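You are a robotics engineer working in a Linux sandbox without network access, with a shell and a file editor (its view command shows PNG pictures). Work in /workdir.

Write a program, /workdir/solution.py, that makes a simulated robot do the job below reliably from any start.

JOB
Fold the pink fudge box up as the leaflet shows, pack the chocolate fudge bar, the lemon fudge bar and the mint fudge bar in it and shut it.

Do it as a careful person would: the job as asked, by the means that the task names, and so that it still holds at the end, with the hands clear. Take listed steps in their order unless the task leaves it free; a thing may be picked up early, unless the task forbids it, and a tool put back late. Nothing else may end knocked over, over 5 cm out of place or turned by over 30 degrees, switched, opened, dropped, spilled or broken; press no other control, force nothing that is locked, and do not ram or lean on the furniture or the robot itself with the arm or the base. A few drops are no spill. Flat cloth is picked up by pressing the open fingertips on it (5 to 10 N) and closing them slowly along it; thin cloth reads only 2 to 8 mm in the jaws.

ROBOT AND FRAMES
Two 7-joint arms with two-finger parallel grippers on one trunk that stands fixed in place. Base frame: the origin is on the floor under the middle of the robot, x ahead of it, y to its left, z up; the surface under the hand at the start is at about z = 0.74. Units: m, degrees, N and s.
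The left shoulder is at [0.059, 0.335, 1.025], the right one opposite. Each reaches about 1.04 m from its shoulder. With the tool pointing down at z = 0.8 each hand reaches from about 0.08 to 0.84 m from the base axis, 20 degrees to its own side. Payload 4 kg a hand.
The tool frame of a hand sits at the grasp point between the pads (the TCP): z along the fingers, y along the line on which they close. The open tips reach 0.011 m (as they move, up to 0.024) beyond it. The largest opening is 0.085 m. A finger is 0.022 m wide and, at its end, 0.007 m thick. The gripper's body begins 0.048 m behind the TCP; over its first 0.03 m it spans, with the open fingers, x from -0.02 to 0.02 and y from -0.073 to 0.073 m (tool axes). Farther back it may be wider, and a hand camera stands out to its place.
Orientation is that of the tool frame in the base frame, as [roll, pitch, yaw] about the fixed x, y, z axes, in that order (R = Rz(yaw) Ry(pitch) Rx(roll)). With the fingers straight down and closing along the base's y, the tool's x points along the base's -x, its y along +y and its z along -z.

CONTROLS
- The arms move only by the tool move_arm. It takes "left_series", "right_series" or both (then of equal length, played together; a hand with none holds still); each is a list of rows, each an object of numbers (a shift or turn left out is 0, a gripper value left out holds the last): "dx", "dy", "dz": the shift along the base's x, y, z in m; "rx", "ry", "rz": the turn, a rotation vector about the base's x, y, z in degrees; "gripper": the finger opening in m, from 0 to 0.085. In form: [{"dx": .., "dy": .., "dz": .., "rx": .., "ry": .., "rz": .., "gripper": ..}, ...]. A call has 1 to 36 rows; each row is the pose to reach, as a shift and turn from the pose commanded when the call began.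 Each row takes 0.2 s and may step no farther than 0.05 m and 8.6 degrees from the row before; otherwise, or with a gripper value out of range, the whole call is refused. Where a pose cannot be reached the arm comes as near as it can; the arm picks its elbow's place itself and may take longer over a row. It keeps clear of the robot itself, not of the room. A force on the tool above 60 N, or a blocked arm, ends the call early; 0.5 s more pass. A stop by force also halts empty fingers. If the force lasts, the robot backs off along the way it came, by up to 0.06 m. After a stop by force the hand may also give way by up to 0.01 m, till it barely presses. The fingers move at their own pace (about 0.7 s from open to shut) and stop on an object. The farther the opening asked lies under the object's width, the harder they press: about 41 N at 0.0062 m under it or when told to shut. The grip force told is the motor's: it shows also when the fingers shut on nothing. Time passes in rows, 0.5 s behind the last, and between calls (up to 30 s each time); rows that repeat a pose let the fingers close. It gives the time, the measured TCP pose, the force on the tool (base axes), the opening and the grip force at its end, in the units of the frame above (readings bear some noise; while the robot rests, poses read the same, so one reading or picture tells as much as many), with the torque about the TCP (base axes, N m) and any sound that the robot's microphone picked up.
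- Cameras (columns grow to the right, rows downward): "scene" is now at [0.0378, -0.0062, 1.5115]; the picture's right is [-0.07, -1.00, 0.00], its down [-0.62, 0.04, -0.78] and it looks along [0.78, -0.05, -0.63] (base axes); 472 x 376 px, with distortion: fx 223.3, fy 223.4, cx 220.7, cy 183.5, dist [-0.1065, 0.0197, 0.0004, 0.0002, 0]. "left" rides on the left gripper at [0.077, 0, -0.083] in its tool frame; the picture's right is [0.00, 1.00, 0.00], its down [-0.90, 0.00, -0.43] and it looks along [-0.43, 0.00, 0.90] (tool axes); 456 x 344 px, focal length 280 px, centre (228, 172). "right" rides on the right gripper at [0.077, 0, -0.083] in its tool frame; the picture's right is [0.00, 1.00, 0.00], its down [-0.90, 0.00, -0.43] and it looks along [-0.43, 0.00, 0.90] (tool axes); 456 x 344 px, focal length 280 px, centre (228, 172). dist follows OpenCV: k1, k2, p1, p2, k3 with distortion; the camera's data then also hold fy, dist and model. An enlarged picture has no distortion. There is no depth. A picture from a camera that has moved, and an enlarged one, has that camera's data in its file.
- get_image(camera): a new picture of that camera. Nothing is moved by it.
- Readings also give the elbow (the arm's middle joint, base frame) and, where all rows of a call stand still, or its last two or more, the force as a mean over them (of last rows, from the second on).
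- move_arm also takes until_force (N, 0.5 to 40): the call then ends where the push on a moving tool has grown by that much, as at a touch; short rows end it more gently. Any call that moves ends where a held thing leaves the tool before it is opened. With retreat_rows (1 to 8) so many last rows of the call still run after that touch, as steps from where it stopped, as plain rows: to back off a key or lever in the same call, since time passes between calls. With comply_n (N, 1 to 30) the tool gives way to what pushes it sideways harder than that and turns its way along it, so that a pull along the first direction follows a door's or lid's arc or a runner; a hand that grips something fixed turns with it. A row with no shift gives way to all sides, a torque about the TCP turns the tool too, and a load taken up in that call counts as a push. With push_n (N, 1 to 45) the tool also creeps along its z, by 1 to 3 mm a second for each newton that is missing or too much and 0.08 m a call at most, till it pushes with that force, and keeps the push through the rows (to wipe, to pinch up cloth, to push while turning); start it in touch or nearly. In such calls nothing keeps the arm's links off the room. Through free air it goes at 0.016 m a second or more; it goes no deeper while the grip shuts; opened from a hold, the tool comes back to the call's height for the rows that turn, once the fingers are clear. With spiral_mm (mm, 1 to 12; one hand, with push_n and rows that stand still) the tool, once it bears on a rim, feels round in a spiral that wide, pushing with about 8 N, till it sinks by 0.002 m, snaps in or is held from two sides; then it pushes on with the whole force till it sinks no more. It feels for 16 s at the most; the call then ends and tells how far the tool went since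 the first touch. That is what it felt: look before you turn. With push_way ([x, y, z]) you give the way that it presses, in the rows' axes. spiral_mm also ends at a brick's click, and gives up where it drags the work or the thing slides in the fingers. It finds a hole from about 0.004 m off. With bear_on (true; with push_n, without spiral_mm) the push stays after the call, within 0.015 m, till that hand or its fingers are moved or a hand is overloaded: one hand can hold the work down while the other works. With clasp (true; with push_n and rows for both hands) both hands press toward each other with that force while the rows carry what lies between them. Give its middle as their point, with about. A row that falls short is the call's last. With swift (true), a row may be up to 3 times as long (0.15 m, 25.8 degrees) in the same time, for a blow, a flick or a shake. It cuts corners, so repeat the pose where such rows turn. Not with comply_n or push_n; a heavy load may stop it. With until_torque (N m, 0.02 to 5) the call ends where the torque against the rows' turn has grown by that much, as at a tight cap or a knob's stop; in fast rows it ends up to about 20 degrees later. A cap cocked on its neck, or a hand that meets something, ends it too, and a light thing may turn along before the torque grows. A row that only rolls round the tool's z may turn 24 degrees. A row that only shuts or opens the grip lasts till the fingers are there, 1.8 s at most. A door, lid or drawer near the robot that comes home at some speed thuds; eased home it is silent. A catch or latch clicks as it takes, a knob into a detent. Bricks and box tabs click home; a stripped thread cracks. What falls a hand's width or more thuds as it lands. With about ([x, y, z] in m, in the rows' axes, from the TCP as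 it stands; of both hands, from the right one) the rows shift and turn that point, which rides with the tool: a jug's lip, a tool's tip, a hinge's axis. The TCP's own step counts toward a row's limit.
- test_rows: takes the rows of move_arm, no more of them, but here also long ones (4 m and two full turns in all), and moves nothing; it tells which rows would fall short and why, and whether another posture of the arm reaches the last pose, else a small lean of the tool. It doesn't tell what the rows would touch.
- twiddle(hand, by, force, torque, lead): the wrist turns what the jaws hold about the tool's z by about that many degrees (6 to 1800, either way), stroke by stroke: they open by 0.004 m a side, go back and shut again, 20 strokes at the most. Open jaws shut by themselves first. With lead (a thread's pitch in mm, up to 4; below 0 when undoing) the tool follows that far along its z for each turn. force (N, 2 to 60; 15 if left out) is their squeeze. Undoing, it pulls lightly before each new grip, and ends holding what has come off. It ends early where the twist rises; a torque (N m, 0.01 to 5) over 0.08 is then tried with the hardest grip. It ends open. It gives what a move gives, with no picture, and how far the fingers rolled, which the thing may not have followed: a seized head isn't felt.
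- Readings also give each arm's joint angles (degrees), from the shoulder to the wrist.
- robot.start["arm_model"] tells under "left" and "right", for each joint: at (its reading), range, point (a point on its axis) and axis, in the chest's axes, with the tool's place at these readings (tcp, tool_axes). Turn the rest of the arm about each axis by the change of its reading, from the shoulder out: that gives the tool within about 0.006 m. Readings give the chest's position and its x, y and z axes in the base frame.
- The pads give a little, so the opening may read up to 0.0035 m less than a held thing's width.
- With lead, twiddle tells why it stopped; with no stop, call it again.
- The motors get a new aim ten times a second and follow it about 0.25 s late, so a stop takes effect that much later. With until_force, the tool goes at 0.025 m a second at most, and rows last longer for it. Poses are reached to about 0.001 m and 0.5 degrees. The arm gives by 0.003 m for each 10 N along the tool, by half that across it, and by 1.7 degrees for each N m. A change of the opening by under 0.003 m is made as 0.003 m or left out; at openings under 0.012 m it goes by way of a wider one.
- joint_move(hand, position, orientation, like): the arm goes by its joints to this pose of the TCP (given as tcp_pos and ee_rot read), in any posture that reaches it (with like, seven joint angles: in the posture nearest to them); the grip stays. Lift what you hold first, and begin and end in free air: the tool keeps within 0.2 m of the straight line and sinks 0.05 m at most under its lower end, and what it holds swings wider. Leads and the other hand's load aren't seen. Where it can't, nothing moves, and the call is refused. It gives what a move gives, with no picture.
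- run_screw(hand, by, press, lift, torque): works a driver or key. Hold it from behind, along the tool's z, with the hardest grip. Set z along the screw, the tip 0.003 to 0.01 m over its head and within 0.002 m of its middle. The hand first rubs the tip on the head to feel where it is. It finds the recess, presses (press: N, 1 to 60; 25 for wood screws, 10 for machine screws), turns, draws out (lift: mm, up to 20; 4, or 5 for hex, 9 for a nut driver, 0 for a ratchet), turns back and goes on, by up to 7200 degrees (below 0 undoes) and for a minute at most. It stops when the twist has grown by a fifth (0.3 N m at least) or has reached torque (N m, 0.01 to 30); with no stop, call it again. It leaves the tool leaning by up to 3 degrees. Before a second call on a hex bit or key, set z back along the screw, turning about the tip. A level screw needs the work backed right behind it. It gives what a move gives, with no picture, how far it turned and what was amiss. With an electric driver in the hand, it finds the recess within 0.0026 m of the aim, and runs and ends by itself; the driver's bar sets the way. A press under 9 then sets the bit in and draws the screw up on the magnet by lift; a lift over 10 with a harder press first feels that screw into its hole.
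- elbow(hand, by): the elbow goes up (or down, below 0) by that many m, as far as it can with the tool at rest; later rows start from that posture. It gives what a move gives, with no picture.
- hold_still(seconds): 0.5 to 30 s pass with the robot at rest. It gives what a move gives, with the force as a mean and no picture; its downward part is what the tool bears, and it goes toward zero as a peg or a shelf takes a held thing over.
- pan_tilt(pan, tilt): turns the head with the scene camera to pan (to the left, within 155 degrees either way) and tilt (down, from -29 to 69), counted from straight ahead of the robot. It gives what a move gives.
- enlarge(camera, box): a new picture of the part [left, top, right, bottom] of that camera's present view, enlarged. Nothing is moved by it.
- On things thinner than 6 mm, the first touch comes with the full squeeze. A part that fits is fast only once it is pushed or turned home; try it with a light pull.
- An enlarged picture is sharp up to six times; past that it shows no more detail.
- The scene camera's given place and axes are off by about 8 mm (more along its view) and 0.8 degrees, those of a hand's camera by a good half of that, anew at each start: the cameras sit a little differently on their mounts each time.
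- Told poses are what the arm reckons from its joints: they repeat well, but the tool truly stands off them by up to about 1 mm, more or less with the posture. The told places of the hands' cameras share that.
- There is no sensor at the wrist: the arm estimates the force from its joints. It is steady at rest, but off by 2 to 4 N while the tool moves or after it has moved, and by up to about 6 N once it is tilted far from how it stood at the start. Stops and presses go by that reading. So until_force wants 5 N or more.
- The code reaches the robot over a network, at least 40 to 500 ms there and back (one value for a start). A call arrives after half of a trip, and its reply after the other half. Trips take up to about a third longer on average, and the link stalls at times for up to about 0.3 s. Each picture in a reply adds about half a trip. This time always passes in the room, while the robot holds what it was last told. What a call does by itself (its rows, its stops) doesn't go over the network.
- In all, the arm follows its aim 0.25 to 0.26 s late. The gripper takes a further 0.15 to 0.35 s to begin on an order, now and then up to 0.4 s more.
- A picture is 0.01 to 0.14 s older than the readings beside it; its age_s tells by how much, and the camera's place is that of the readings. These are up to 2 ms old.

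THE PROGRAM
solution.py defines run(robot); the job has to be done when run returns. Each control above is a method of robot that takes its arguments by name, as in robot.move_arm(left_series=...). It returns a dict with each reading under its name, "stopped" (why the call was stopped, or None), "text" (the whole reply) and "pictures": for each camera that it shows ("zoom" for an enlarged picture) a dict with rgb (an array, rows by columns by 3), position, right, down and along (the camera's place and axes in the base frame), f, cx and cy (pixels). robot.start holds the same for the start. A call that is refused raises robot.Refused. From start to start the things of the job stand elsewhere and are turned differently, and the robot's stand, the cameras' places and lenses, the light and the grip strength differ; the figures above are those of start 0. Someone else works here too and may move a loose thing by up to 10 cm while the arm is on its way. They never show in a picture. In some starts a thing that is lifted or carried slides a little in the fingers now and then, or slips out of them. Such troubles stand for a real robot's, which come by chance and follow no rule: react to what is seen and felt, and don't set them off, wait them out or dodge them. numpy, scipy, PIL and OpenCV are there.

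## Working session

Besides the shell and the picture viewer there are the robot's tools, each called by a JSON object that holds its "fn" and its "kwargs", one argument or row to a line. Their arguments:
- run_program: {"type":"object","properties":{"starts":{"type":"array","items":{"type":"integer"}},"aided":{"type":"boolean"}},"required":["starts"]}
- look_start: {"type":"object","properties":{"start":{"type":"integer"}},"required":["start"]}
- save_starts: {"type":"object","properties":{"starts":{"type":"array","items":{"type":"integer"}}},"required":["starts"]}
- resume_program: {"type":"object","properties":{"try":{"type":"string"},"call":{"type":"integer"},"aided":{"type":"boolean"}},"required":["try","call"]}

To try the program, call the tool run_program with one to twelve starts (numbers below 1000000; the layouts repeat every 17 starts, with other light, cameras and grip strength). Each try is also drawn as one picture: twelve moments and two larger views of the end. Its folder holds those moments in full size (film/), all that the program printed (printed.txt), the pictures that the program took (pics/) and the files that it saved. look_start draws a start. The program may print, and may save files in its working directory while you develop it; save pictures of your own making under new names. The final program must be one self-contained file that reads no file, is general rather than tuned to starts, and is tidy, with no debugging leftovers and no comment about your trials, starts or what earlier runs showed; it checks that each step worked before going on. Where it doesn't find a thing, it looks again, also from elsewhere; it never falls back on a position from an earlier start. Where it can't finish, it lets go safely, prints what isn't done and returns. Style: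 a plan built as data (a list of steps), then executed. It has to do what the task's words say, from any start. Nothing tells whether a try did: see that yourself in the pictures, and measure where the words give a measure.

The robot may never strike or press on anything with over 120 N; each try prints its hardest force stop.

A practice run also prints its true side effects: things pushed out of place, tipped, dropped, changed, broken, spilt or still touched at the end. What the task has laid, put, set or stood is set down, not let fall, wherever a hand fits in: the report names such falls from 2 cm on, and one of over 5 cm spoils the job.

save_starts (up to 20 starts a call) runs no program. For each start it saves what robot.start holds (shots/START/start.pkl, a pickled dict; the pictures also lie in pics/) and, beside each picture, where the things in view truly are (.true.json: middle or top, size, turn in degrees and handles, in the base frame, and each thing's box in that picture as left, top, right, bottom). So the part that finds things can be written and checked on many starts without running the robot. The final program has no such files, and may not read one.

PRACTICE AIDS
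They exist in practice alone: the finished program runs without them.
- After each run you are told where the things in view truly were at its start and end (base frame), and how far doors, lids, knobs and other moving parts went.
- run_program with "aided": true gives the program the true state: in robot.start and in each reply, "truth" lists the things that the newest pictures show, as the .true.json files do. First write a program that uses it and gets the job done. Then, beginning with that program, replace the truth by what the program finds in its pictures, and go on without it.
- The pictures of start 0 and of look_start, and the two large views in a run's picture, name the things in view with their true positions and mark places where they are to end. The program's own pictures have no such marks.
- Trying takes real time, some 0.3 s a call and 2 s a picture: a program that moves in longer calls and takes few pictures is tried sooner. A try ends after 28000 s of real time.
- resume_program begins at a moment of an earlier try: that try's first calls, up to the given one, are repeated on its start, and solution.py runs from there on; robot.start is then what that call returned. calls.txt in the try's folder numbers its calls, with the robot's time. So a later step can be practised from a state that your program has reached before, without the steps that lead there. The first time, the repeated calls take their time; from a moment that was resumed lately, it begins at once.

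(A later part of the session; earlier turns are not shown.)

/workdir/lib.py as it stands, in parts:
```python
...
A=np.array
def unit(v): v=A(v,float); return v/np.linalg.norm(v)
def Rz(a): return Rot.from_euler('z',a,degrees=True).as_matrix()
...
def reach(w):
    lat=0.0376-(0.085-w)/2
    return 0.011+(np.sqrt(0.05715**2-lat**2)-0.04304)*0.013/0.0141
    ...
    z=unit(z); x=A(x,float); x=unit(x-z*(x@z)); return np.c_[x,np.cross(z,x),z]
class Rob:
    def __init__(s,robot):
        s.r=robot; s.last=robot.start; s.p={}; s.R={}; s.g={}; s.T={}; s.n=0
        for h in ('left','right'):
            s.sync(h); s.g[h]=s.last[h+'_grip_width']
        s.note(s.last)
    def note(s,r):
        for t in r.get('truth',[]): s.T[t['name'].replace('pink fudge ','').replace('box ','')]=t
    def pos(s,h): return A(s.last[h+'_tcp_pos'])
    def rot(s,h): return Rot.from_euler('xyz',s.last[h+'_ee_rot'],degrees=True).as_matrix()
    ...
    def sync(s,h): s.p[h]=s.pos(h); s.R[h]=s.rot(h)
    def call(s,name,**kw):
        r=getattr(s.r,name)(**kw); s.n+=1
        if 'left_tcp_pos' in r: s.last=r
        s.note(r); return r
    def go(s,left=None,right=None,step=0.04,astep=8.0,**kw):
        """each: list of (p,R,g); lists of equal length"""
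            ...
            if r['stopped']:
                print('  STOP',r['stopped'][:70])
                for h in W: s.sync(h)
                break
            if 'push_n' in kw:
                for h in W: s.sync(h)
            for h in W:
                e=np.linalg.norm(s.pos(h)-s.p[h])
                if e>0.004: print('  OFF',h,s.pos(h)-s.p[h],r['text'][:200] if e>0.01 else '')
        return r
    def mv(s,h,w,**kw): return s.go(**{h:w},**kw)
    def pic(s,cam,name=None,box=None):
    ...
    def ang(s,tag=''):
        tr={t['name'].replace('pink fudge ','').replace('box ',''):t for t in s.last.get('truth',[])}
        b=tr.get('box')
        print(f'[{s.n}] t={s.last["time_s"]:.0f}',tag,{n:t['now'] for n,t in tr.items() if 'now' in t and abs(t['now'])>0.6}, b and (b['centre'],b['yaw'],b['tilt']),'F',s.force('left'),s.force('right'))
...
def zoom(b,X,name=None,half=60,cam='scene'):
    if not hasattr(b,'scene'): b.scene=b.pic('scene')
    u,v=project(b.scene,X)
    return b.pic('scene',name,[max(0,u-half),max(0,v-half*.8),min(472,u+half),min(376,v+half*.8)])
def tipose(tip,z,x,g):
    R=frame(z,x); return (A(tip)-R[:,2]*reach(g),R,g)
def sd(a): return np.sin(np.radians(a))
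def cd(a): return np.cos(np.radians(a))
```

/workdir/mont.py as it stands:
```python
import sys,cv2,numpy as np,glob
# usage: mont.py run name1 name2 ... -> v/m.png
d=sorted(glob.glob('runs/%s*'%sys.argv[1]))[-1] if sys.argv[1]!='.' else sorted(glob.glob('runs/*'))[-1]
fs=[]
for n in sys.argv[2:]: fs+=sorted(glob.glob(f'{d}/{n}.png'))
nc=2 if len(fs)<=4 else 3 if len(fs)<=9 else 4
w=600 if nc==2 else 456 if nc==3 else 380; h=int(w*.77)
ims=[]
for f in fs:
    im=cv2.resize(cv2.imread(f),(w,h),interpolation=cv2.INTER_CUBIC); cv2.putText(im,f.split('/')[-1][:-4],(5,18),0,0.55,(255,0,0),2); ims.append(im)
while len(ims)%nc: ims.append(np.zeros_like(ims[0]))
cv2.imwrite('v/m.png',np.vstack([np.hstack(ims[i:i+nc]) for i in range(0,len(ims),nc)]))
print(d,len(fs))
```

{"fn": "run_program", "kwargs": {
  "starts": [16],
  "aided": true
}}

```text
start 16: the program ran to its end; ended at 59 s after 31 calls; force stops 0; side effects: none; picture: runs/004_start16/film.png
truly, at the start (base frame, m): pink fudge box middle [0.571, -0.003, 0.741], turned 173.0 degrees; chocolate fudge bar middle [0.808, 0.163, 0.753], turned -80.0 degrees; pink fudge box inside top [0.571, -0.005, 0.743], turned 173.0 degrees; lemon fudge bar middle [0.806, 0.007, 0.753], turned -93.0 degrees; mint fudge bar middle [0.805, -0.129, 0.753], turned -101.0 degrees; pink fudge box inner wall middle [0.593, 0.165, 0.741], turned to -0.0 degrees (shut 90.0, open 0.0); pink fudge box wall top middle [0.589, 0.137, 0.741], turned to -0.0 degrees (shut 90.0, open 0.0); pink fudge box right front ear middle [0.479, 0.123, 0.741], turned to -0.0 degrees (shut 90.0, open 0.0); pink fudge box front wall middle [0.586, 0.109, 0.741], turned to -0.0 degrees (shut 90.0, open 0.0); letter o tile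 middle [0.678, 0.493, 0.753], turned -81.0 degrees; pink fudge box right lid wing middle [0.446, -0.211, 0.741], turned to 0.0 degrees (shut 90.0, open 0.0); pink fudge box right back ear middle [0.451, -0.1, 0.741], turned to 0.0 degrees (shut 90.0, open 0.0); pink fudge box left front ear middle [0.692, 0.095, 0.741], turned to -0.0 degrees (shut 90.0, open 0.0); pink fudge box lid middle [0.543, -0.22, 0.741], turned to 0.0 degrees (shut 90.0, open 0.0); letter t tile middle [0.743, 0.493, 0.753], turned -81.0 degrees; pink fudge box back wall middle [0.557, -0.114, 0.741], turned to -0.0 degrees (shut 90.0, open 0.0)
truly, at the end (base frame, m): pink fudge box middle [0.571, -0.003, 0.741], turned 173.0 degrees; chocolate fudge bar middle [0.808, 0.163, 0.753], turned -80.0 degrees; pink fudge box inside top [0.571, -0.005, 0.743], turned 173.0 degrees; lemon fudge bar middle [0.806, 0.007, 0.753], turned -93.0 degrees; mint fudge bar middle [0.805, -0.129, 0.753], turned -101.0 degrees; pink fudge box front wall middle [0.586, 0.109, 0.741], turned to -0.0 degrees (shut 90.0, open 0.0); pink fudge box wall top middle [0.589, 0.137, 0.741], turned to -0.0 degrees (shut 90.0, open 0.0); pink fudge box inner wall middle [0.593, 0.165, 0.741], turned to -0.0 degrees (shut 90.0, open 0.0); pink fudge box right front ear middle [0.479, 0.123, 0.741], turned to -0.0 degrees (shut 90.0, open 0.0); pink fudge box right back ear middle [0.451, -0.1, 0.741], turned to 0.0 degrees (shut 90.0, open 0.0); pink fudge box back wall middle [0.557, -0.114, 0.741], turned to -0.0 degrees (shut 90.0, open 0.0); pink fudge box left front ear middle [0.692, 0.095, 0.741], turned to -0.0 degrees (shut 90.0, open 0.0); pink fudge box right side middle [0.465, 0.011, 0.741], turned to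 -0.0 degrees (shut 90.0, open 0.0); pink fudge box right lid wing middle [0.446, -0.211, 0.741], turned to 0.0 degrees (shut 90.0, open 0.0); pink fudge box left side middle [0.677, -0.017, 0.741], turned to -0.0 degrees (shut 90.0, open 0.0); pink fudge box lid middle [0.543, -0.22, 0.741], turned to 0.0 degrees (shut 90.0, open 0.0)
truly, parts that move: pink fudge box inner wall turns from 90 (shut) to 0 (open) degrees: -0 at the start, -0 to -0 on the way, -0 at the end; pink fudge box wall top turns from 90 (shut) to 0 (open) degrees: -0 at the start, -0 to -0 on the way, -0 at the end; pink fudge box right front ear turns from 90 (shut) to 0 (open) degrees: -0 at the start, -0 to -0 on the way, -0 at the end; pink fudge box front wall turns from 90 (shut) to 0 (open) degrees: -0 at the start, -0 to -0 on the way, -0 at the end; pink fudge box right lid wing turns from 90 (shut) to 0 (open) degrees: 0 at the start, 0 to 0 on the way, 0 at the end; pink fudge box right back ear turns from 90 (shut) to 0 (open) degrees: 0 at the start, 0 to 0 on the way, 0 at the end; pink fudge box left front ear turns from 90 (shut) to 0 (open) degrees: -0 at the start, -0 to -0 on the way, -0 at the end; pink fudge box lid turns from 90 (shut) to 0 (open) degrees: 0 at the start, 0 to 0 on the way, 0 at the end
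grip_force: 22.1
left_
[16] t=28 top 45 {} ([0.571, -0.003, 0.741], 173.0, 0) F [0.6 1.7 0.4] [-1.3 -0.1  0.8]
  OFF right [-0.1065 -0.048   0.0692] time_s: 28.8
left_tcp_pos: [0.5677, 0.1204, 0.8157]
left_ee_rot: [-174.9, 17.3, 115.4]
left_force: [1.0, 1.9, 0.0]
left_ft_torque: [-0.33, 0.37, -0.14]
left_grip_width: 0.0
left_grip_force: 22.7
left_
[18] t=29 released {} ([0.571, -0.003, 0.741], 173.0, 0) F [1.  1.9 0. ] [-1.6  0.5  0.9]
[19] t=35 5s {} ([0.571, -0.003, 0.741], 173.0, 0) F [ 1.1  2.1 -0.1] [-2.   0.3  1. ]
  OFF right [-0.1071 -0.0476  0.0694] time_s: 35.9
left_tcp_pos: [0.5677, 0.1205, 0.8157]
left_ee_rot: [-174.9, 17.3, 115.4]
left_force: [1.1, 2.0, -0.2]
left_ft_torque: [-0.35, 0.39, -0.15]
left_grip_width: 0.0
left_grip_force: 23.1
left
  OFF right [-0.106  -0.0484  0.0699] time_s: 39.5
left_tcp_pos: [0.5677, 0.1204, 0.8157]
left_ee_rot: [-174.9, 17.3, 115.4]
left_force: [1.0, 2.0, 0.1]
left_ft_torque: [-0.33, 0.38, -0.15]
left_grip_width: 0.0
left_grip_force: 22.4
left_
[22] t=40 top 70 {} ([0.571, -0.003, 0.741], 173.0, 0) F [1.  2.  0.1] [-2.7  0.2  0.2]
  OFF right [-0.1064 -0.0481  0.0698] time_s: 40.9
left_tcp_pos: [0.5678, 0.1204, 0.8158]
left_ee_rot: [-174.9, 17.3, 115.4]
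left_force: [0.8, 2.1, -0.2]
left_ft_torque: [-0.37, 0.35, -0.11]
left_grip_width: 0.0
left_grip_force: 22.9
left
[24] t=41 released {} ([0.571, -0.003, 0.741], 173.0, 0) F [ 0.8  2.1 -0.2] [-1.2 -0.2 -0.3]
[25] t=47 5s {} ([0.571, -0.003, 0.741], 173.0, 0) F [ 0.6  2.1 -0.2] [-1.1 -0.4 -0.5]
  OFF right [-0.1064 -0.0484  0.07  ] time_s: 47.6
left_tcp_pos: [0.5678, 0.1205, 0.8157]
left_ee_rot: [-174.9, 17.3, 115.4]
left_force: [0.4, 2.7, -0.5]
left_ft_torque: [-0.44, 0.27, -0.09]
left_grip_width: 0.0
left_grip_force: 22.8
left
  OFF right [-0.106  -0.048   0.0699] time_s: 52.2
left_tcp_pos: [0.5677, 0.1204, 0.8157]
left_ee_rot: [-174.9, 17.3, 115.4]
left_force: [0.6, 2.7, -0.4]
left_ft_torque: [-0.43, 0.3, -0.11]
left_grip_width: 0.0
left_grip_force: 22.9
left_
[28] t=52 top 90 {} ([0.571, -0.003, 0.741], 173.0, 0) F [ 0.6  2.7 -0.4] [-0.1 -1.4 -0.3]
  OFF right [-0.1065 -0.0485  0.0694] time_s: 53.5
left_tcp_pos: [0.5677, 0.1204, 0.8157]
left_ee_rot: [-174.9, 17.3, 115.4]
left_force: [0.5, 2.7, -1.0]
left_ft_torque: [-0.44, 0.23, -0.09]
left_grip_width: 0.0
left_grip_force: 22.4
left
[30] t=54 released {} ([0.571, -0.003, 0.741], 173.0, 0) F [ 0.5  2.7 -1. ] [-0.6 -0.3 -0.9]
[31] t=59 5s {} ([0.571, -0.003, 0.741], 173.0, 0) F [ 0.4  2.8 -1. ] [-0.7 -0.6 -0.8]
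```

```bash
cd /workdir; grep -E "^\[|STOP|OFF" runs/004_start16/printed.txt | head -14; python3 mont.py . film/02* film/05* a20 a45
```

```text
  OFF left [-0.0083  0.0841  0.0373] time_s: 3.2
  OFF right [-0.1059 -0.0479  0.0696] time_s: 3.2
  OFF left [-0.0087  0.0846  0.0566] time_s: 4.5
  OFF left [-0.0084  0.0837  0.0566] time_s: 7.5
[3] t=8 touch {} ([0.571, -0.003, 0.741], 173.0, 0) F [1.3 1.9 0.9] [-0.5 -1.3 -0.4]
  OFF left [-0.0081  0.0837  0.0573] time_s: 8.4
[4] t=8 hold {} ([0.571, -0.003, 0.741], 173.0, 0) F [1.1 2.5 1. ] [-0.5 -1.3 -0.4]
  OFF right [-0.106  -0.0478  0.0695] time_s: 9.8
[5] t=10 down {} ([0.571, -0.003, 0.741], 173.0, 0) F [1.4 2.5 1. ] [-0.5 -0.6 -0.4]
  OFF right [-0.1062 -0.0485  0.0694] time_s: 13.4
[6] t=13 edge 0.0255 {} ([0.571, -0.003, 0.741], 173.0, 0) F [1.4 2.7 1. ] [-1.4  0.2  0.3]
  OFF right [-0.1065 -0.0485  0.0699] time_s: 14.8
  OFF right [-0.1063 -0.0481  0.07  ] time_s: 16.5
[10] t=16 top 20 {} ([0.571, -0.003, 0.741], 173.0, 0) F [0.4 1.9 0.5] [-1.7 -0.3 -1. ]
runs/004_start16 4
```

View /workdir/v/m.png

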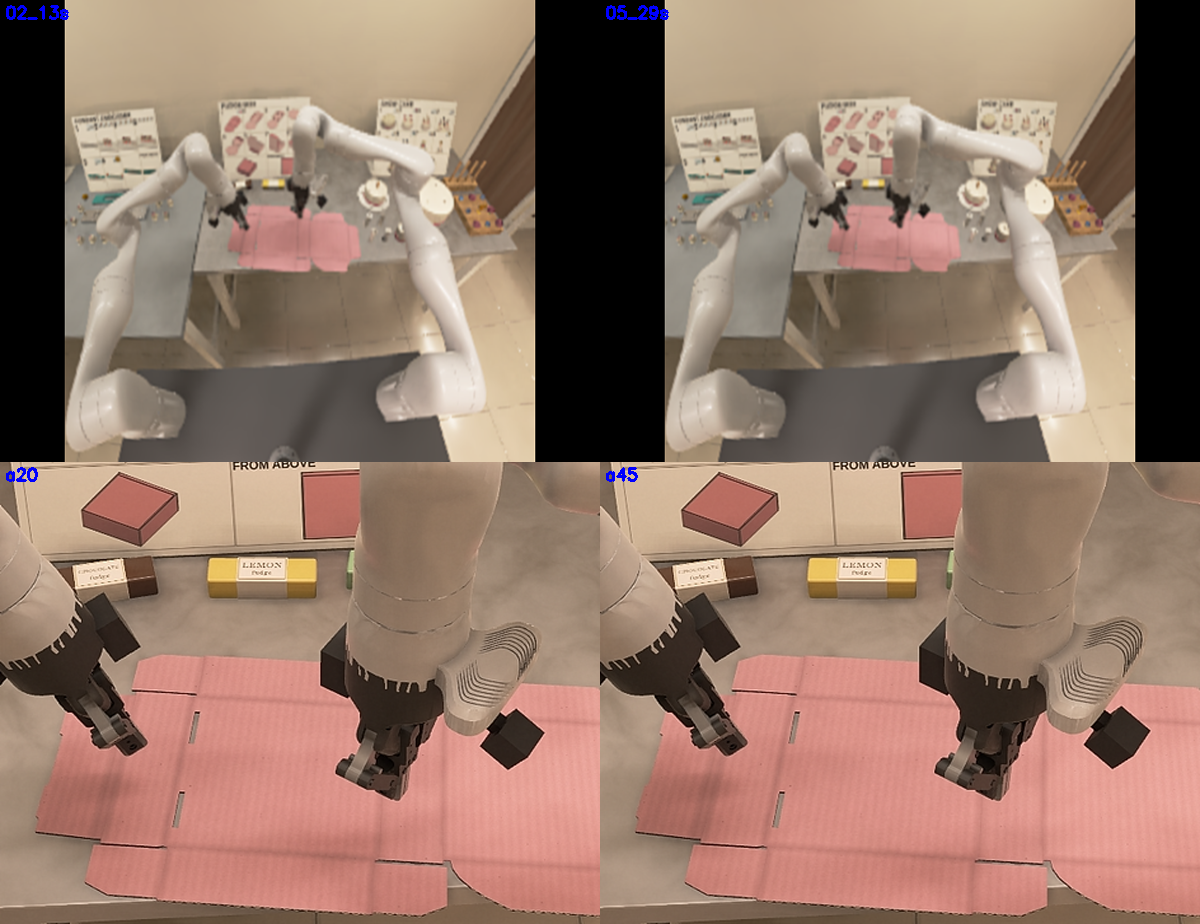

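```bash
cd /workdir; python3 - <<'EOF'
s=open('lib.py').read()
s=s.replace("""                if e>0.004: print('  OFF',h,s.pos(h)-s.p[h],r['text'][:200] if e>0.01 else '')""","""                if e>0.006:
                    print('  OFF',h,s.pos(h)-s.p[h],extra(r)); s.sync(h)
                    if s.strict and e>0.01: raise RuntimeError('short')""")
s=s.replace("class Rob:\n","""def extra(r): return ' | '.join(l for l in r['text'].split('\\n') if not l.startswith(('time_s','left_','right_','chest','head','left joints','right joints')))
class Rob:
    strict=True
""")
s=s.replace("    def mv(s","""    def test(s,**W):
        args={}
        for h,w in W.items():
            L=[]
            for p,R,g in (w if isinstance(w,list) else [w]):
                d=p-s.p[h]; rv=Rot.from_matrix(R@s.R[h].T).as_rotvec(degrees=True)
                L.append({k:float(v) for k,v in dict(dx=d[0],dy=d[1],dz=d[2],rx=rv[0],ry=rv[1],rz=rv[2],gripper=g).items()})
            args[h+'_series']=L
        return s.call('test_rows',**args)
    def mv(s""")
open('lib.py','w').write(s)
EOF
cat > solution.py <<'EOF'
import sys,os
sys.path.insert(0,'/workdir')
from lib import *
def run(robot):
    b=Rob(robot); b.strict=False
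    box=b.T['box']; c=A(box['centre']); c[2]=0.74; B=Rz(box['yaw'])
    W=lambda x,y,z: c+B@A([x,y,z])
    P=lambda tip,z,x,g=0: tipose(W(*tip),B@A(z),B@A(x),g)
    zl=[0,sd(25),-cd(25)]
    r=b.test(left=P((0,-0.03,0.1),zl,[0,-1,0]),right=P((-0.16,0.03,0.1),[0,0,-1],[0,1,0])); print(r)
    r=b.go(left=P((0,-0.03,0.1),zl,[0,-1,0]),right=P((-0.16,0.03,0.1),[0,0,-1],[0,1,0])); print(r['text'])
EOF
```

```text
(no output)
```

{"fn": "run_program", "kwargs": {
  "starts": [16]
}}

```text
start 16: the program crashed; ended at 0 s after 0 calls; force stops 0; side effects: none; picture: runs/005_start16/film.png
truly, at the start (base frame, m): pink fudge box middle [0.571, -0.003, 0.741], turned 173.0 degrees; chocolate fudge bar middle [0.808, 0.163, 0.753], turned -80.0 degrees; pink fudge box inside top [0.571, -0.005, 0.743], turned 173.0 degrees; lemon fudge bar middle [0.806, 0.007, 0.753], turned -93.0 degrees; mint fudge bar middle [0.805, -0.129, 0.753], turned -101.0 degrees; pink fudge box inner wall middle [0.593, 0.165, 0.741], turned to -0.0 degrees (shut 90.0, open 0.0); pink fudge box wall top middle [0.589, 0.137, 0.741], turned to -0.0 degrees (shut 90.0, open 0.0); pink fudge box right front ear middle [0.479, 0.123, 0.741], turned to -0.0 degrees (shut 90.0, open 0.0); pink fudge box front wall middle [0.586, 0.109, 0.741], turned to -0.0 degrees (shut 90.0, open 0.0); letter o tile middle [0.678, 0.493, 0.753], turned -81.0 degrees; pink fudge box right lid wing middle [0.446, -0.211, 0.741], turned to 0.0 degrees (shut 90.0, open 0.0); pink fudge box right back ear middle [0.451, -0.1, 0.741], turned to 0.0 degrees (shut 90.0, open 0.0); pink fudge box left front ear middle [0.692, 0.095, 0.741], turned to -0.0 degrees (shut 90.0, open 0.0); pink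 fudge box lid middle [0.543, -0.22, 0.741], turned to 0.0 degrees (shut 90.0, open 0.0); letter t tile middle [0.743, 0.493, 0.753], turned -81.0 degrees; pink fudge box back wall middle [0.557, -0.114, 0.741], turned to -0.0 degrees (shut 90.0, open 0.0)
truly, at the end (base frame, m): pink fudge box middle [0.571, -0.003, 0.741], turned 173.0 degrees; chocolate fudge bar middle [0.808, 0.163, 0.753], turned -80.0 degrees; pink fudge box inside top [0.571, -0.005, 0.743], turned 173.0 degrees; lemon fudge bar middle [0.806, 0.007, 0.753], turned -93.0 degrees; mint fudge bar middle [0.805, -0.129, 0.753], turned -101.0 degrees; pink fudge box inner wall middle [0.593, 0.165, 0.741], turned to -0.0 degrees (shut 90.0, open 0.0); pink fudge box wall top middle [0.589, 0.137, 0.741], turned to -0.0 degrees (shut 90.0, open 0.0); pink fudge box right front ear middle [0.479, 0.123, 0.741], turned to -0.0 degrees (shut 90.0, open 0.0); pink fudge box front wall middle [0.586, 0.109, 0.741], turned to -0.0 degrees (shut 90.0, open 0.0); letter o tile middle [0.678, 0.493, 0.753], turned -81.0 degrees; pink fudge box right lid wing middle [0.446, -0.211, 0.741], turned to 0.0 degrees (shut 90.0, open 0.0); pink fudge box right back ear middle [0.451, -0.1, 0.741], turned to 0.0 degrees (shut 90.0, open 0.0); pink fudge box left front ear middle [0.692, 0.095, 0.741], turned to -0.0 degrees (shut 90.0, open 0.0); pink fudge box lid middle [0.543, -0.22, 0.741], turned to 0.0 degrees (shut 90.0, open 0.0); letter t tile middle [0.743, 0.493, 0.753], turned -81.0 degrees; pink fudge box back wall middle [0.557, -0.114, 0.741], turned to -0.0 degrees (shut 90.0, open 0.0)
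truly, parts that move: pink fudge box inner wall turns from 90 (shut) to 0 (open) degrees: -0 at the start, -0 to -0 on the way, -0 at the end; pink fudge box wall top turns from 90 (shut) to 0 (open) degrees: -0 at the start, -0 to -0 on the way, -0 at the end; pink fudge box right front ear turns from 90 (shut) to 0 (open) degrees: -0 at the start, -0 to -0 on the way, -0 at the end; pink fudge box front wall turns from 90 (shut) to 0 (open) degrees: -0 at the start, -0 to -0 on the way, -0 at the end; pink fudge box right lid wing turns from 90 (shut) to 0 (open) degrees: 0 at the start, 0 to 0 on the way, 0 at the end; pink fudge box right back ear turns from 90 (shut) to 0 (open) degrees: 0 at the start, 0 to 0 on the way, 0 at the end; pink fudge box left front ear turns from 90 (shut) to 0 (open) degrees: -0 at the start, -0 to -0 on the way, -0 at the end; pink fudge box lid turns from 90 (shut) to 0 (open) degrees: 0 at the start, 0 to 0 on the way, 0 at the end
Traceback (most recent call last):
  File "solution.py", line 6, in run
    box=b.T['box']; c=A(box['centre']); c[2]=0.74; B=Rz(box['yaw'])
        ~~~^^^^^^^
KeyError: 'box'
```

{"fn": "run_program", "kwargs": {
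  "starts": [16],
  "aided": true
}}

```text
start 16: the program ran to its end; ended at 3 s after 2 calls; force stops 0; side effects: none; picture: runs/006_start16/film.png
truly, at the start (base frame, m): pink fudge box middle [0.571, -0.003, 0.741], turned 173.0 degrees; chocolate fudge bar middle [0.808, 0.163, 0.753], turned -80.0 degrees; pink fudge box inside top [0.571, -0.005, 0.743], turned 173.0 degrees; lemon fudge bar middle [0.806, 0.007, 0.753], turned -93.0 degrees; mint fudge bar middle [0.805, -0.129, 0.753], turned -101.0 degrees; pink fudge box inner wall middle [0.593, 0.165, 0.741], turned to -0.0 degrees (shut 90.0, open 0.0); pink fudge box wall top middle [0.589, 0.137, 0.741], turned to -0.0 degrees (shut 90.0, open 0.0); pink fudge box right front ear middle [0.479, 0.123, 0.741], turned to -0.0 degrees (shut 90.0, open 0.0); pink fudge box front wall middle [0.586, 0.109, 0.741], turned to -0.0 degrees (shut 90.0, open 0.0); letter o tile middle [0.678, 0.493, 0.753], turned -81.0 degrees; pink fudge box right lid wing middle [0.446, -0.211, 0.741], turned to 0.0 degrees (shut 90.0, open 0.0); pink fudge box right back ear middle [0.451, -0.1, 0.741], turned to 0.0 degrees (shut 90.0, open 0.0); pink fudge box left front ear middle [0.692, 0.095, 0.741], turned to -0.0 degrees (shut 90.0, open 0.0); pink fudge box lid middle [0.543, -0.22, 0.741], turned to 0.0 degrees (shut 90.0, open 0.0); letter t tile middle [0.743, 0.493, 0.753], turned -81.0 degrees; pink fudge box back wall middle [0.557, -0.114, 0.741], turned to -0.0 degrees (shut 90.0, open 0.0)
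truly, at the end (base frame, m): pink fudge box middle [0.571, -0.003, 0.741], turned 173.0 degrees; chocolate fudge bar middle [0.808, 0.163, 0.753], turned -80.0 degrees; pink fudge box inside top [0.571, -0.005, 0.743], turned 173.0 degrees; lemon fudge bar middle [0.806, 0.007, 0.753], turned -93.0 degrees; mint fudge bar middle [0.805, -0.129, 0.753], turned -101.0 degrees; pink fudge box front wall middle [0.586, 0.109, 0.741], turned to -0.0 degrees (shut 90.0, open 0.0); pink fudge box wall top middle [0.589, 0.137, 0.741], turned to -0.0 degrees (shut 90.0, open 0.0); pink fudge box inner wall middle [0.593, 0.165, 0.741], turned to -0.0 degrees (shut 90.0, open 0.0); pink fudge box right front ear middle [0.479, 0.123, 0.741], turned to -0.0 degrees (shut 90.0, open 0.0); pink fudge box left back ear middle [0.663, -0.127, 0.741], turned to 0.0 degrees (shut 90.0, open 0.0); pink fudge box left front ear middle [0.692, 0.095, 0.741], turned to -0.0 degrees (shut 90.0, open 0.0); pink fudge box back wall middle [0.557, -0.114, 0.741], turned to -0.0 degrees (shut 90.0, open 0.0); pink fudge box left side middle [0.677, -0.017, 0.741], turned to -0.0 degrees (shut 90.0, open 0.0); pink fudge box right side middle [0.465, 0.011, 0.741], turned to -0.0 degrees (shut 90.0, open 0.0); pink fudge box left lid wing middle [0.638, -0.236, 0.741], turned to 0.0 degrees (shut 90.0, open 0.0); pink fudge box lid middle [0.543, -0.22, 0.741], turned to 0.0 degrees (shut 90.0, open 0.0)
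truly, parts that move: pink fudge box inner wall turns from 90 (shut) to 0 (open) degrees: -0 at the start, -0 to -0 on the way, -0 at the end; pink fudge box wall top turns from 90 (shut) to 0 (open) degrees: -0 at the start, -0 to -0 on the way, -0 at the end; pink fudge box right front ear turns from 90 (shut) to 0 (open) degrees: -0 at the start, -0 to -0 on the way, -0 at the end; pink fudge box front wall turns from 90 (shut) to 0 (open) degrees: -0 at the start, -0 to -0 on the way, -0 at the end; pink fudge box right lid wing turns from 90 (shut) to 0 (open) degrees: 0 at the start, 0 to 0 on the way, 0 at the end; pink fudge box right back ear turns from 90 (shut) to 0 (open) degrees: 0 at the start, 0 to 0 on the way, 0 at the end; pink fudge box left front ear turns from 90 (shut) to 0 (open) degrees: -0 at the start, -0 to -0 on the way, -0 at the end; pink fudge box lid turns from 90 (shut) to 0 (open) degrees: 0 at the start, 0 to 0 on the way, 0 at the end
43, -0.221, 0.741]], 'moves': 'turns', 'axis': [0.13, 0.99, 0.0], 'pivot': [0.466, -0.21, 0.741], 'now': 0.0, 'shut_open': [90.0, 0.0]}, {'name': 'pink fudge box right back ear', 'centre': [0.451, -0.1, 0.741], 'handles': [[0.452, -0.122, 0.741]], 'moves': 'turns', 'axis': [-0.99, 0.13, 0.0], 'pivot': [0.453, -0.071, 0.741], 'now': 0.0, 'shut_open': [90.0, 0.0]}, {'name': 'pink fudge box left front ear', 'centre': [0.692, 0.095, 0.741], 'handles': [[0.685, 0.119, 0.741]], 'moves': 'turns', 'axis': [0.99, -0.13, 0.0], 'pivot': [0.689, 0.066, 0.741], 'now': -0.0, 'shut_open': [90.0, 0.0]}, {'name': 'pink fudge box lid', 'centre': [0.543, -0.22, 0.741], 'moves': 'turns', 'axis': [-0.99, 0.13, 0.0], 'pivot': [0.553, -0.139, 0.741], 'now': 0.0, 'shut_open': [90.0, 0.0]}, {'name': 'letter t tile', 'centre': [0.743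, 0.493, 0.753], 'size': [0.018, 0.027, 0.026], 'yaw': -81.0, 'tilt': 0, 'foot_top_z': [0.74, 0.766]}, {'name': 'pink fudge box back wall', 'centre': [0.557, -0.114, 0.741], 'moves': 'turns', 'axis': [-0.99, 0.13, 0.0], 'pivot': [0.56, -0.089, 0.741], 'now': -0.0, 'shut_open': [90.0, 0.0]}], 'pictures': {}}
  OFF left [-0.0083  0.0842  0.0375] right hand out of reach, approached as far as the arm can: row 9 (row 9: joint 7 at its end (1 is at the shoulder); short by 0.015 m and 4.0 degrees)
  OFF right [-0.1064 -0.0482  0.0698] right hand out of reach, approached as far as the arm can: row 9 (row 9: joint 7 at its end (1 is at the shoulder); short by 0.015 m and 4.0 degrees)
time_s: 3.4
left_tcp_pos: [0.5676, 0.121, 0.8991]
left_ee_rot: [-174.8, 17.6, 115.4]
left_force: [0.8, 2.0, 0.0]
left_ft_torque: [-0.13, 0.28, -0.16]
left_grip_width: 0.0
left_grip_force: 21.2
left_joint angles: [-18.2, 88.3, -117.2, 86.8, 85.8, 99.3, 175.0]
left_elbow: [0.4549, 0.476, 1.0429]
right_tcp_pos: [0.6198, -0.1005, 0.9336]
right_ee_rot: [179.8, 0.1, -125.8]
right_force: [-0.2, -1.3, -0.7]
right_ft_torque: [0.22, -0.06, -0.01]
right_grip_width: 0.0
right_grip_force: 29.1
right_joint angles: [-0.5, 78.2, -109.4, 57.3, 90.1, 112.4, 175.4]
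right_elbow: [0.4708, -0.3481, 1.1171]
right hand out of reach, approached as far as the arm can: row 9 (row 9: joint 7 at its end (1 is at the shoulder); short by 0.015 m and 4.0 degrees)
left joints allow a turn about the tool's z of: [0.0, -360.0]
right joints allow a turn about the tool's z of: [350.0, 0.0]
chest position: [0.0, 0.0001, 1.0248]
chest axes: [[1.0, 0.0, 0.0], [0.0, 1.0, 0.0], [0.0, 0.0, 1.0]]
head pan, tilt: [-2.4, 51.6]
```

```bash
cd /workdir
cat >> lib.py <<'EOF'
class Arm:
    def __init__(s,start,h):
        m=start['arm_model'][h]; C=A(start['chest axes']).T; o=A(start['chest position'])
        s.h=h; s.at=A(m['at']); s.lim=A(m['range']); s.pt=A(m['point'])@C.T+o; s.ax=A([unit(a) for a in A(m['axis'])@C.T])
        s.tcp=C@A(m['tcp'])+o; U,_,V=np.linalg.svd(C@A(m['tool_axes']).T); s.R0=U@V
    def fk(s,q):
        R=np.eye(3); t=np.zeros(3); P=[];X=[]
        Rs=Rot.from_rotvec(s.ax*np.radians(A(q)-s.at)[:,None]).as_matrix()
        for i in range(7):
            P.append(R@s.pt[i]+t); X.append(R@s.ax[i])
            t=t+R@(s.pt[i]-Rs[i]@s.pt[i]); R=R@Rs[i]
        return R@s.tcp+t,R@s.R0,A(P),A(X)
    def ik(s,p,R,q0,it=60,pull=None):
        q=A(q0,float).copy()
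        for k in range(it):
            a,Ra,P,X=s.fk(q); e=np.r_[p-a,0.3*Rot.from_matrix(R@Ra.T).as_rotvec()]
            J=np.r_[np.cross(X,a-P).T,0.3*X.T]; Ji=J.T@np.linalg.inv(J@J.T+1e-4*np.eye(6)); d=Ji@e
            if pull is not None and k<it-8: d=d+(np.eye(7)-Ji@J)@np.radians(pull(q,P))
            elif np.linalg.norm(e)<1e-5: break
            d=d*min(1,0.4/max(1e-9,np.abs(d).max()))
            q=np.clip(q+np.degrees(d),s.lim[:,0]+1,s.lim[:,1]-1)
        return q,np.linalg.norm(e)
    def margin(s,q): return np.minimum(q-s.lim[:,0],s.lim[:,1]-q).min()
    def best(s,p,R):
        out=[]; home=A([-10,40,-45,80,25,70,0.])
        for j7 in (-150,-50,50,150):
            q0=home.copy(); q0[6]=j7
            q,e=s.ik(p,R,q0,pull=lambda q,P:0.3*(home-q)*A([1,1,1,0,.3,.3,0]))
            out.append((e>1e-3,-min(s.margin(q),30),np.abs(q-home)[:6].sum(),q))
        out.sort(key=lambda o:o[:3]); return out[0][3],not out[0][0]
def jmove(b,h,pose,like=None):
    if not hasattr(b,'arm'): b.arm={k:Arm(b.r.start,k) for k in ('left','right')}
    p,R,g=pose
    if like is None: like,ok=b.arm[h].best(p,R)
    r=b.call('joint_move',hand=h,position=[float(v) for v in p],orientation=[float(v) for v in Rot.from_matrix(R).as_euler('xyz',degrees=True)],like=[float(v) for v in like])
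    b.p[h]=A(p); b.R[h]=R
    print('  jmove',h,np.round(like),r[h+'_joint angles'],b.pos(h)-p,extra(r))
    if g is not None and abs(g-b.g[h])>0.001: b.mv(h,(None,None,g))
EOF
cat > solution.py <<'EOF'
import sys,os
sys.path.insert(0,'/workdir')
from lib import *
def run(robot):
    b=Rob(robot)
    box=b.T['box']; c=A(box['centre']); c[2]=0.74; B=Rz(box['yaw'])
    W=lambda x,y,z: c+B@A([x,y,z])
    P=lambda tip,z,x,g=0: tipose(W(*tip),B@A(z),B@A(x),g)
    zl=[0,sd(25),-cd(25)]
    jmove(b,'left',P((0,-0.03,0.2),zl,[0,-1,0]))
    jmove(b,'right',P((-0.15,0.03,0.2),[0,0,-1],[0,1,0]))
    b.go(left=P((0,-0.03,0.012),zl,[0,-1,0]))
    b.go(left=P((0,-0.03,0.0),zl,[0,-1,0]),step=0.001,until_force=6); b.ang('touch')
    b.go(left=(b.p['left']-[0,0,0.003],)); b.ang('hold')
    R=lambda x,z: P((-(x+0.007),0.03,z),[0,0,-1],[0,1,0])
    b.go(right=[R(0.14,0.02),R(0.14,0.0008)]); b.ang('down')
    b.go(right=R(0.125,0.0008),step=0.001,until_force=5); 
    e=-(B.T@(b.pos('right')-c))[0]-0.007; b.ang('edge %.4f'%e)
    L=0.0516; h=e-L
    for top in (20,45,70,90):
        path=[R(h+(L-0.0015)*cd(a),0.0008+min(0.035,(L-.0015)*sd(a))) for a in np.arange(0,top+1,5)]
        b.go(right=R(e+0.003,0.0008)); 
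        b.go(right=path); zoom(b,W(-0.1,0,0),f'a{top}'); b.ang(f'top {top}')
        b.go(right=(b.p['right']+B@A([-0.05,0,0.0]),)); zoom(b,W(-0.1,0,0),f'b{top}'); b.ang('released')
        b.call('hold_still',seconds=5); b.ang('5s')
        if b.T['left side']['now']>4: break
EOF
```

```text
(no output)
```

{"fn": "run_program", "kwargs": {
  "starts": [16],
  "aided": true
}}

```text
start 16: the program crashed; ended at 16 s after 3 calls; force stops 0; side effects: none; picture: runs/007_start16/film.png
truly, at the start (base frame, m): pink fudge box middle [0.571, -0.003, 0.741], turned 173.0 degrees; chocolate fudge bar middle [0.808, 0.163, 0.753], turned -80.0 degrees; pink fudge box inside top [0.571, -0.005, 0.743], turned 173.0 degrees; lemon fudge bar middle [0.806, 0.007, 0.753], turned -93.0 degrees; mint fudge bar middle [0.805, -0.129, 0.753], turned -101.0 degrees; pink fudge box inner wall middle [0.593, 0.165, 0.741], turned to -0.0 degrees (shut 90.0, open 0.0); pink fudge box wall top middle [0.589, 0.137, 0.741], turned to -0.0 degrees (shut 90.0, open 0.0); pink fudge box right front ear middle [0.479, 0.123, 0.741], turned to -0.0 degrees (shut 90.0, open 0.0); pink fudge box front wall middle [0.586, 0.109, 0.741], turned to -0.0 degrees (shut 90.0, open 0.0); letter o tile middle [0.678, 0.493, 0.753], turned -81.0 degrees; pink fudge box right lid wing middle [0.446, -0.211, 0.741], turned to 0.0 degrees (shut 90.0, open 0.0); pink fudge box right back ear middle [0.451, -0.1, 0.741], turned to 0.0 degrees (shut 90.0, open 0.0); pink fudge box left front ear middle [0.692, 0.095, 0.741], turned to -0.0 degrees (shut 90.0, open 0.0); pink fudge box lid middle [0.543, -0.22, 0.741], turned to 0.0 degrees (shut 90.0, open 0.0); letter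 t tile middle [0.743, 0.493, 0.753], turned -81.0 degrees; pink fudge box back wall middle [0.557, -0.114, 0.741], turned to -0.0 degrees (shut 90.0, open 0.0)
truly, at the end (base frame, m): pink fudge box middle [0.571, -0.003, 0.741], turned 173.0 degrees; chocolate fudge bar middle [0.808, 0.163, 0.753], turned -80.0 degrees; pink fudge box inside top [0.571, -0.005, 0.743], turned 173.0 degrees; lemon fudge bar middle [0.806, 0.007, 0.753], turned -93.0 degrees; mint fudge bar middle [0.805, -0.129, 0.753], turned -101.0 degrees; pink fudge box front wall middle [0.586, 0.109, 0.741], turned to -0.0 degrees (shut 90.0, open 0.0); pink fudge box wall top middle [0.589, 0.137, 0.741], turned to -0.0 degrees (shut 90.0, open 0.0); pink fudge box right side middle [0.465, 0.011, 0.741], turned to -0.0 degrees (shut 90.0, open 0.0); pink fudge box left side middle [0.677, -0.017, 0.741], turned to -0.0 degrees (shut 90.0, open 0.0); pink fudge box right front ear middle [0.479, 0.123, 0.741], turned to -0.0 degrees (shut 90.0, open 0.0); pink fudge box inner wall middle [0.593, 0.165, 0.741], turned to -0.0 degrees (shut 90.0, open 0.0); pink fudge box left front ear middle [0.692, 0.095, 0.741], turned to -0.0 degrees (shut 90.0, open 0.0); pink fudge box back wall middle [0.557, -0.114, 0.741], turned to -0.0 degrees (shut 90.0, open 0.0); pink fudge box right back ear middle [0.451, -0.1, 0.741], turned to 0.0 degrees (shut 90.0, open 0.0); pink fudge box left back ear middle [0.663, -0.127, 0.741], turned to 0.0 degrees (shut 90.0, open 0.0); pink fudge box right lid wing middle [0.446, -0.211, 0.741], turned to 0.0 degrees (shut 90.0, open 0.0)
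truly, parts that move: pink fudge box inner wall turns from 90 (shut) to 0 (open) degrees: -0 at the start, -0 to -0 on the way, -0 at the end; pink fudge box wall top turns from 90 (shut) to 0 (open) degrees: -0 at the start, -0 to -0 on the way, -0 at the end; pink fudge box right front ear turns from 90 (shut) to 0 (open) degrees: -0 at the start, -0 to -0 on the way, -0 at the end; pink fudge box front wall turns from 90 (shut) to 0 (open) degrees: -0 at the start, -0 to -0 on the way, -0 at the end; pink fudge box right lid wing turns from 90 (shut) to 0 (open) degrees: 0 at the start, 0 to 0 on the way, 0 at the end; pink fudge box right back ear turns from 90 (shut) to 0 (open) degrees: 0 at the start, 0 to 0 on the way, 0 at the end; pink fudge box left front ear turns from 90 (shut) to 0 (open) degrees: -0 at the start, -0 to -0 on the way, -0 at the end; pink fudge box lid turns from 90 (shut) to 0 (open) degrees: 0 at the start, 0 to 0 on the way, 0 at the end
  jmove left [  -6.   47.  -48.   71.   11.   64. -115.] [-4.6, 45.6, -44.1, 71.5, 7.4, 62.8, -112.8] [-0.0006  0.      0.0004] 
Traceback (most recent call last):
  File "solution.py", line 11, in run
    jmove(b,'right',P((-0.15,0.03,0.2),[0,0,-1],[0,1,0]))
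    ~~~~~^^^^^^^^^^^^^^^^^^^^^^^^^^^^^^^^^^^^^^^^^^^^^^^^
  File "/workdir/lib.py", line 140, in jmove
    r=b.call('joint_move',hand=h,position=[float(v) for v in p],orientation=[float(v) for v in Rot.from_matrix(R).as_euler('xyz',degrees=True)],like=[float(v) for v in like])
  File "/workdir/lib.py", line 29, in call
    r=getattr(s.r,name)(**kw); s.n+=1
Refused: it found no way there; nothing moved
```

```bash
cd /workdir; cat >> lib.py <<'EOF'
def turnpath(b,h,pose,n=12):
    if not hasattr(b,'arm'): b.arm={k:Arm(b.r.start,k) for k in ('left','right')}
    p,R,g=pose; q0=A(b.last[h+'_joint angles']); q1,ok=b.arm[h].best(p,R)
    R0=b.R[h]
    sw=Rot.align_vectors([R[:,2]],[R0[:,2]])[0]
    D=(sw.as_matrix()@R0).T@R; roll=np.degrees(np.arctan2(D[1,0],D[0,0]))
    sg=np.sign(b.arm[h].ax[6]@b.arm[h].R0[:,2]); want=(q1[6]-q0[6])*sg
    roll+=360*np.round((want-roll)/360)
    return [(b.p[h]+(p-b.p[h])*f,Rot.from_rotvec(sw.as_rotvec()*f).as_matrix()@R0@Rz(roll*f),g) for f in np.linspace(0,1,n+1)[1:]]
def turn(b,**W):
    r=b.go(**{h:turnpath(b,h,w) for h,w in W.items()})
    print('  turn',{h:b.last[h+'_joint angles'] for h in W})
EOF
python3 - <<'EOF'
s=open('solution.py').read()
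s=s.replace("""    jmove(b,'left',P((0,-0.03,0.2),zl,[0,-1,0]))
    jmove(b,'right',P((-0.15,0.03,0.2),[0,0,-1],[0,1,0]))
""","""    turn(b,left=P((0,-0.1,0.2),zl,[0,-1,0]),right=P((-0.03,0.2,0.2),[0,0,-1],[0,1,0]))
    b.go(left=P((0,-0.03,0.1),zl,[0,-1,0]),right=P((-0.15,0.03,0.1),[0,0,-1],[0,1,0]))
""")
open('solution.py','w').write(s)
EOF
```

```text
(no output)
```

{"fn": "run_program", "kwargs": {
  "starts": [16],
  "aided": true
}}

```text
start 16: the program ran to its end; ended at 66 s after 32 calls; force stops 0; side effects: fudge box is still touched; picture: runs/008_start16/film.png
truly, at the start (base frame, m): pink fudge box middle [0.571, -0.003, 0.741], turned 173.0 degrees; chocolate fudge bar middle [0.808, 0.163, 0.753], turned -80.0 degrees; pink fudge box inside top [0.571, -0.005, 0.743], turned 173.0 degrees; lemon fudge bar middle [0.806, 0.007, 0.753], turned -93.0 degrees; mint fudge bar middle [0.805, -0.129, 0.753], turned -101.0 degrees; pink fudge box inner wall middle [0.593, 0.165, 0.741], turned to -0.0 degrees (shut 90.0, open 0.0); pink fudge box wall top middle [0.589, 0.137, 0.741], turned to -0.0 degrees (shut 90.0, open 0.0); pink fudge box right front ear middle [0.479, 0.123, 0.741], turned to -0.0 degrees (shut 90.0, open 0.0); pink fudge box front wall middle [0.586, 0.109, 0.741], turned to -0.0 degrees (shut 90.0, open 0.0); letter o tile middle [0.678, 0.493, 0.753], turned -81.0 degrees; pink fudge box right lid wing middle [0.446, -0.211, 0.741], turned to 0.0 degrees (shut 90.0, open 0.0); pink fudge box right back ear middle [0.451, -0.1, 0.741], turned to 0.0 degrees (shut 90.0, open 0.0); pink fudge box left front ear middle [0.692, 0.095, 0.741], turned to -0.0 degrees (shut 90.0, open 0.0); pink fudge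 box lid middle [0.543, -0.22, 0.741], turned to 0.0 degrees (shut 90.0, open 0.0); letter t tile middle [0.743, 0.493, 0.753], turned -81.0 degrees; pink fudge box back wall middle [0.557, -0.114, 0.741], turned to -0.0 degrees (shut 90.0, open 0.0)
truly, at the end (base frame, m): pink fudge box middle [0.571, -0.003, 0.741], turned 173.0 degrees; chocolate fudge bar middle [0.808, 0.163, 0.753], turned -80.0 degrees; pink fudge box inside top [0.571, -0.005, 0.743], turned 173.0 degrees; lemon fudge bar middle [0.806, 0.007, 0.753], turned -93.0 degrees; mint fudge bar middle [0.805, -0.129, 0.753], turned -101.0 degrees; pink fudge box left side middle [0.678, -0.017, 0.741], turned to 0.0 degrees (shut 90.0, open 0.0); pink fudge box front wall middle [0.586, 0.108, 0.741], turned to 0.0 degrees (shut 90.0, open 0.0); pink fudge box left back ear middle [0.663, -0.128, 0.742], turned to 0.2 degrees (shut 90.0, open 0.0); pink fudge box wall top middle [0.59, 0.137, 0.741], turned to -0.0 degrees (shut 90.0, open 0.0); pink fudge box right side middle [0.465, 0.011, 0.741], turned to 0.0 degrees (shut 90.0, open 0.0); pink fudge box right front ear middle [0.48, 0.122, 0.742], turned to 0.0 degrees (shut 90.0, open 0.0); pink fudge box left front ear middle [0.692, 0.095, 0.742], turned to 0.1 degrees (shut 90.0, open 0.0); pink fudge box inner wall middle [0.593, 0.165, 0.741], turned to -0.0 degrees (shut 90.0, open 0.0); pink fudge box back wall middle [0.557, -0.114, 0.741], turned to 0.0 degrees (shut 90.0, open 0.0); pink fudge box right back ear middle [0.451, -0.1, 0.742], turned to 0.0 degrees (shut 90.0, open 0.0); pink fudge box left lid wing middle [0.638, -0.236, 0.741], turned to 0.0 degrees (shut 90.0, open 0.0)
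truly, parts that move: pink fudge box inner wall turns from 90 (shut) to 0 (open) degrees: -0 at the start, -0 to -0 on the way, -0 at the end; pink fudge box wall top turns from 90 (shut) to 0 (open) degrees: -0 at the start, -0 to -0 on the way, -0 at the end; pink fudge box right front ear turns from 90 (shut) to 0 (open) degrees: -0 at the start, -0 to -0 on the way, 0 at the end; pink fudge box front wall turns from 90 (shut) to 0 (open) degrees: -0 at the start, -0 to -0 on the way, 0 at the end; pink fudge box right lid wing turns from 90 (shut) to 0 (open) degrees: 0 at the start, 0 to 0 on the way, 0 at the end; pink fudge box right back ear turns from 90 (shut) to 0 (open) degrees: 0 at the start, 0 to 0 on the way, 0 at the end; pink fudge box left front ear turns from 90 (shut) to 0 (open) degrees: -0 at the start, -0 to 0.1 on the way, 0.1 at the end; pink fudge box lid turns from 90 (shut) to 0 (open) degrees: 0 at the start, 0 to 0 on the way, 0 at the end
  turn {'left': [-0.3, 39.1, -18.6, 73.7, -14.4, 66.1, -91.6], 'right': [22.9, 34.0, 16.5, 75.7, -9.6, 71.7, -103.1]}
  STOP stopped in row 9 (left hand): the force on the tool changed by as much
[4] t=14 touch {} ([0.571, -0.003, 0.741], 173.0, 0) F [1.6 0.2 0.6] [-0.5 -1.6 -0.6]
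[5] t=14 hold {} ([0.571, -0.003, 0.741], 173.0, 0) F [0.2 1.2 5. ] [-0.6 -1.6 -0.5]
[6] t=16 down {} ([0.571, -0.003, 0.741], 173.0, 0) F [0.1 1.5 5.4] [-1.2  0.1  0.3]
[7] t=20 edge 0.1266 {} ([0.571, -0.003, 0.741], 173.0, 0) F [0.4 1.4 5.1] [ 0.2 -0.7  2.9]
[11] t=22 top 20 {} ([0.571, -0.003, 0.741], 173.0, 0) F [0.3 1.2 5.1] [-1.1  0.1  0.4]
[13] t=24 released {} ([0.571, -0.003, 0.741], 173.0, 0) F [0.4 1.1 4.6] [-0.9 -0.8  1. ]
[14] t=30 5s {} ([0.571, -0.003, 0.741], 173.0, 0) F [0.4 1.  5.1] [ 0.2 -0.6  0.9]
  OFF right [-0.006   0.0001 -0.0005] 
[17] t=34 top 45 {} ([0.571, -0.003, 0.741], 173.0, 0) F [0.2 1.1 4.7] [-1.6  0.   0.4]
[19] t=35 released {} ([0.571, -0.003, 0.741], 173.0, 0) F [0.2 1.1 4.6] [-0.8 -1.5  0.7]
[20] t=41 5s {} ([0.571, -0.003, 0.741], 173.0, 0) F [0.4 1.2 4.8] [-1.5 -1.7  0.8]
[23] t=46 top 70 {} ([0.571, -0.003, 0.741], 173.0, 0) F [0.7 1.1 4.9] [-0.7 -0.6  0.3]
[25] t=47 released {} ([0.571, -0.003, 0.741], 173.0, 0) F [0.7 1.  4.5] [-1.7 -0.1 -0.5]
[26] t=53 5s {} ([0.571, -0.003, 0.741], 173.0, 0) F [0.7 1.1 4.9] [-1.6 -0.4 -0.6]
[29] t=59 top 90 {} ([0.571, -0.003, 0.741], 173.0, 0) F [0.8 1.  4.7] [-1.3 -1.4  0. ]
[31] t=60 released {} ([0.571, -0.003, 0.741], 173.0, 0) F [0.6 0.8 4.5] [-1.6 -1.1  0.1]
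[32] t=66 5s {} ([0.571, -0.003, 0.741], 173.0, 0) F [0.7 1.  4.8] [-1.7 -1.  -0.5]
```

```bash
cd /workdir; python3 mont.py . film/03* a20 a45 a90
```

```text
runs/008_start16 4
```

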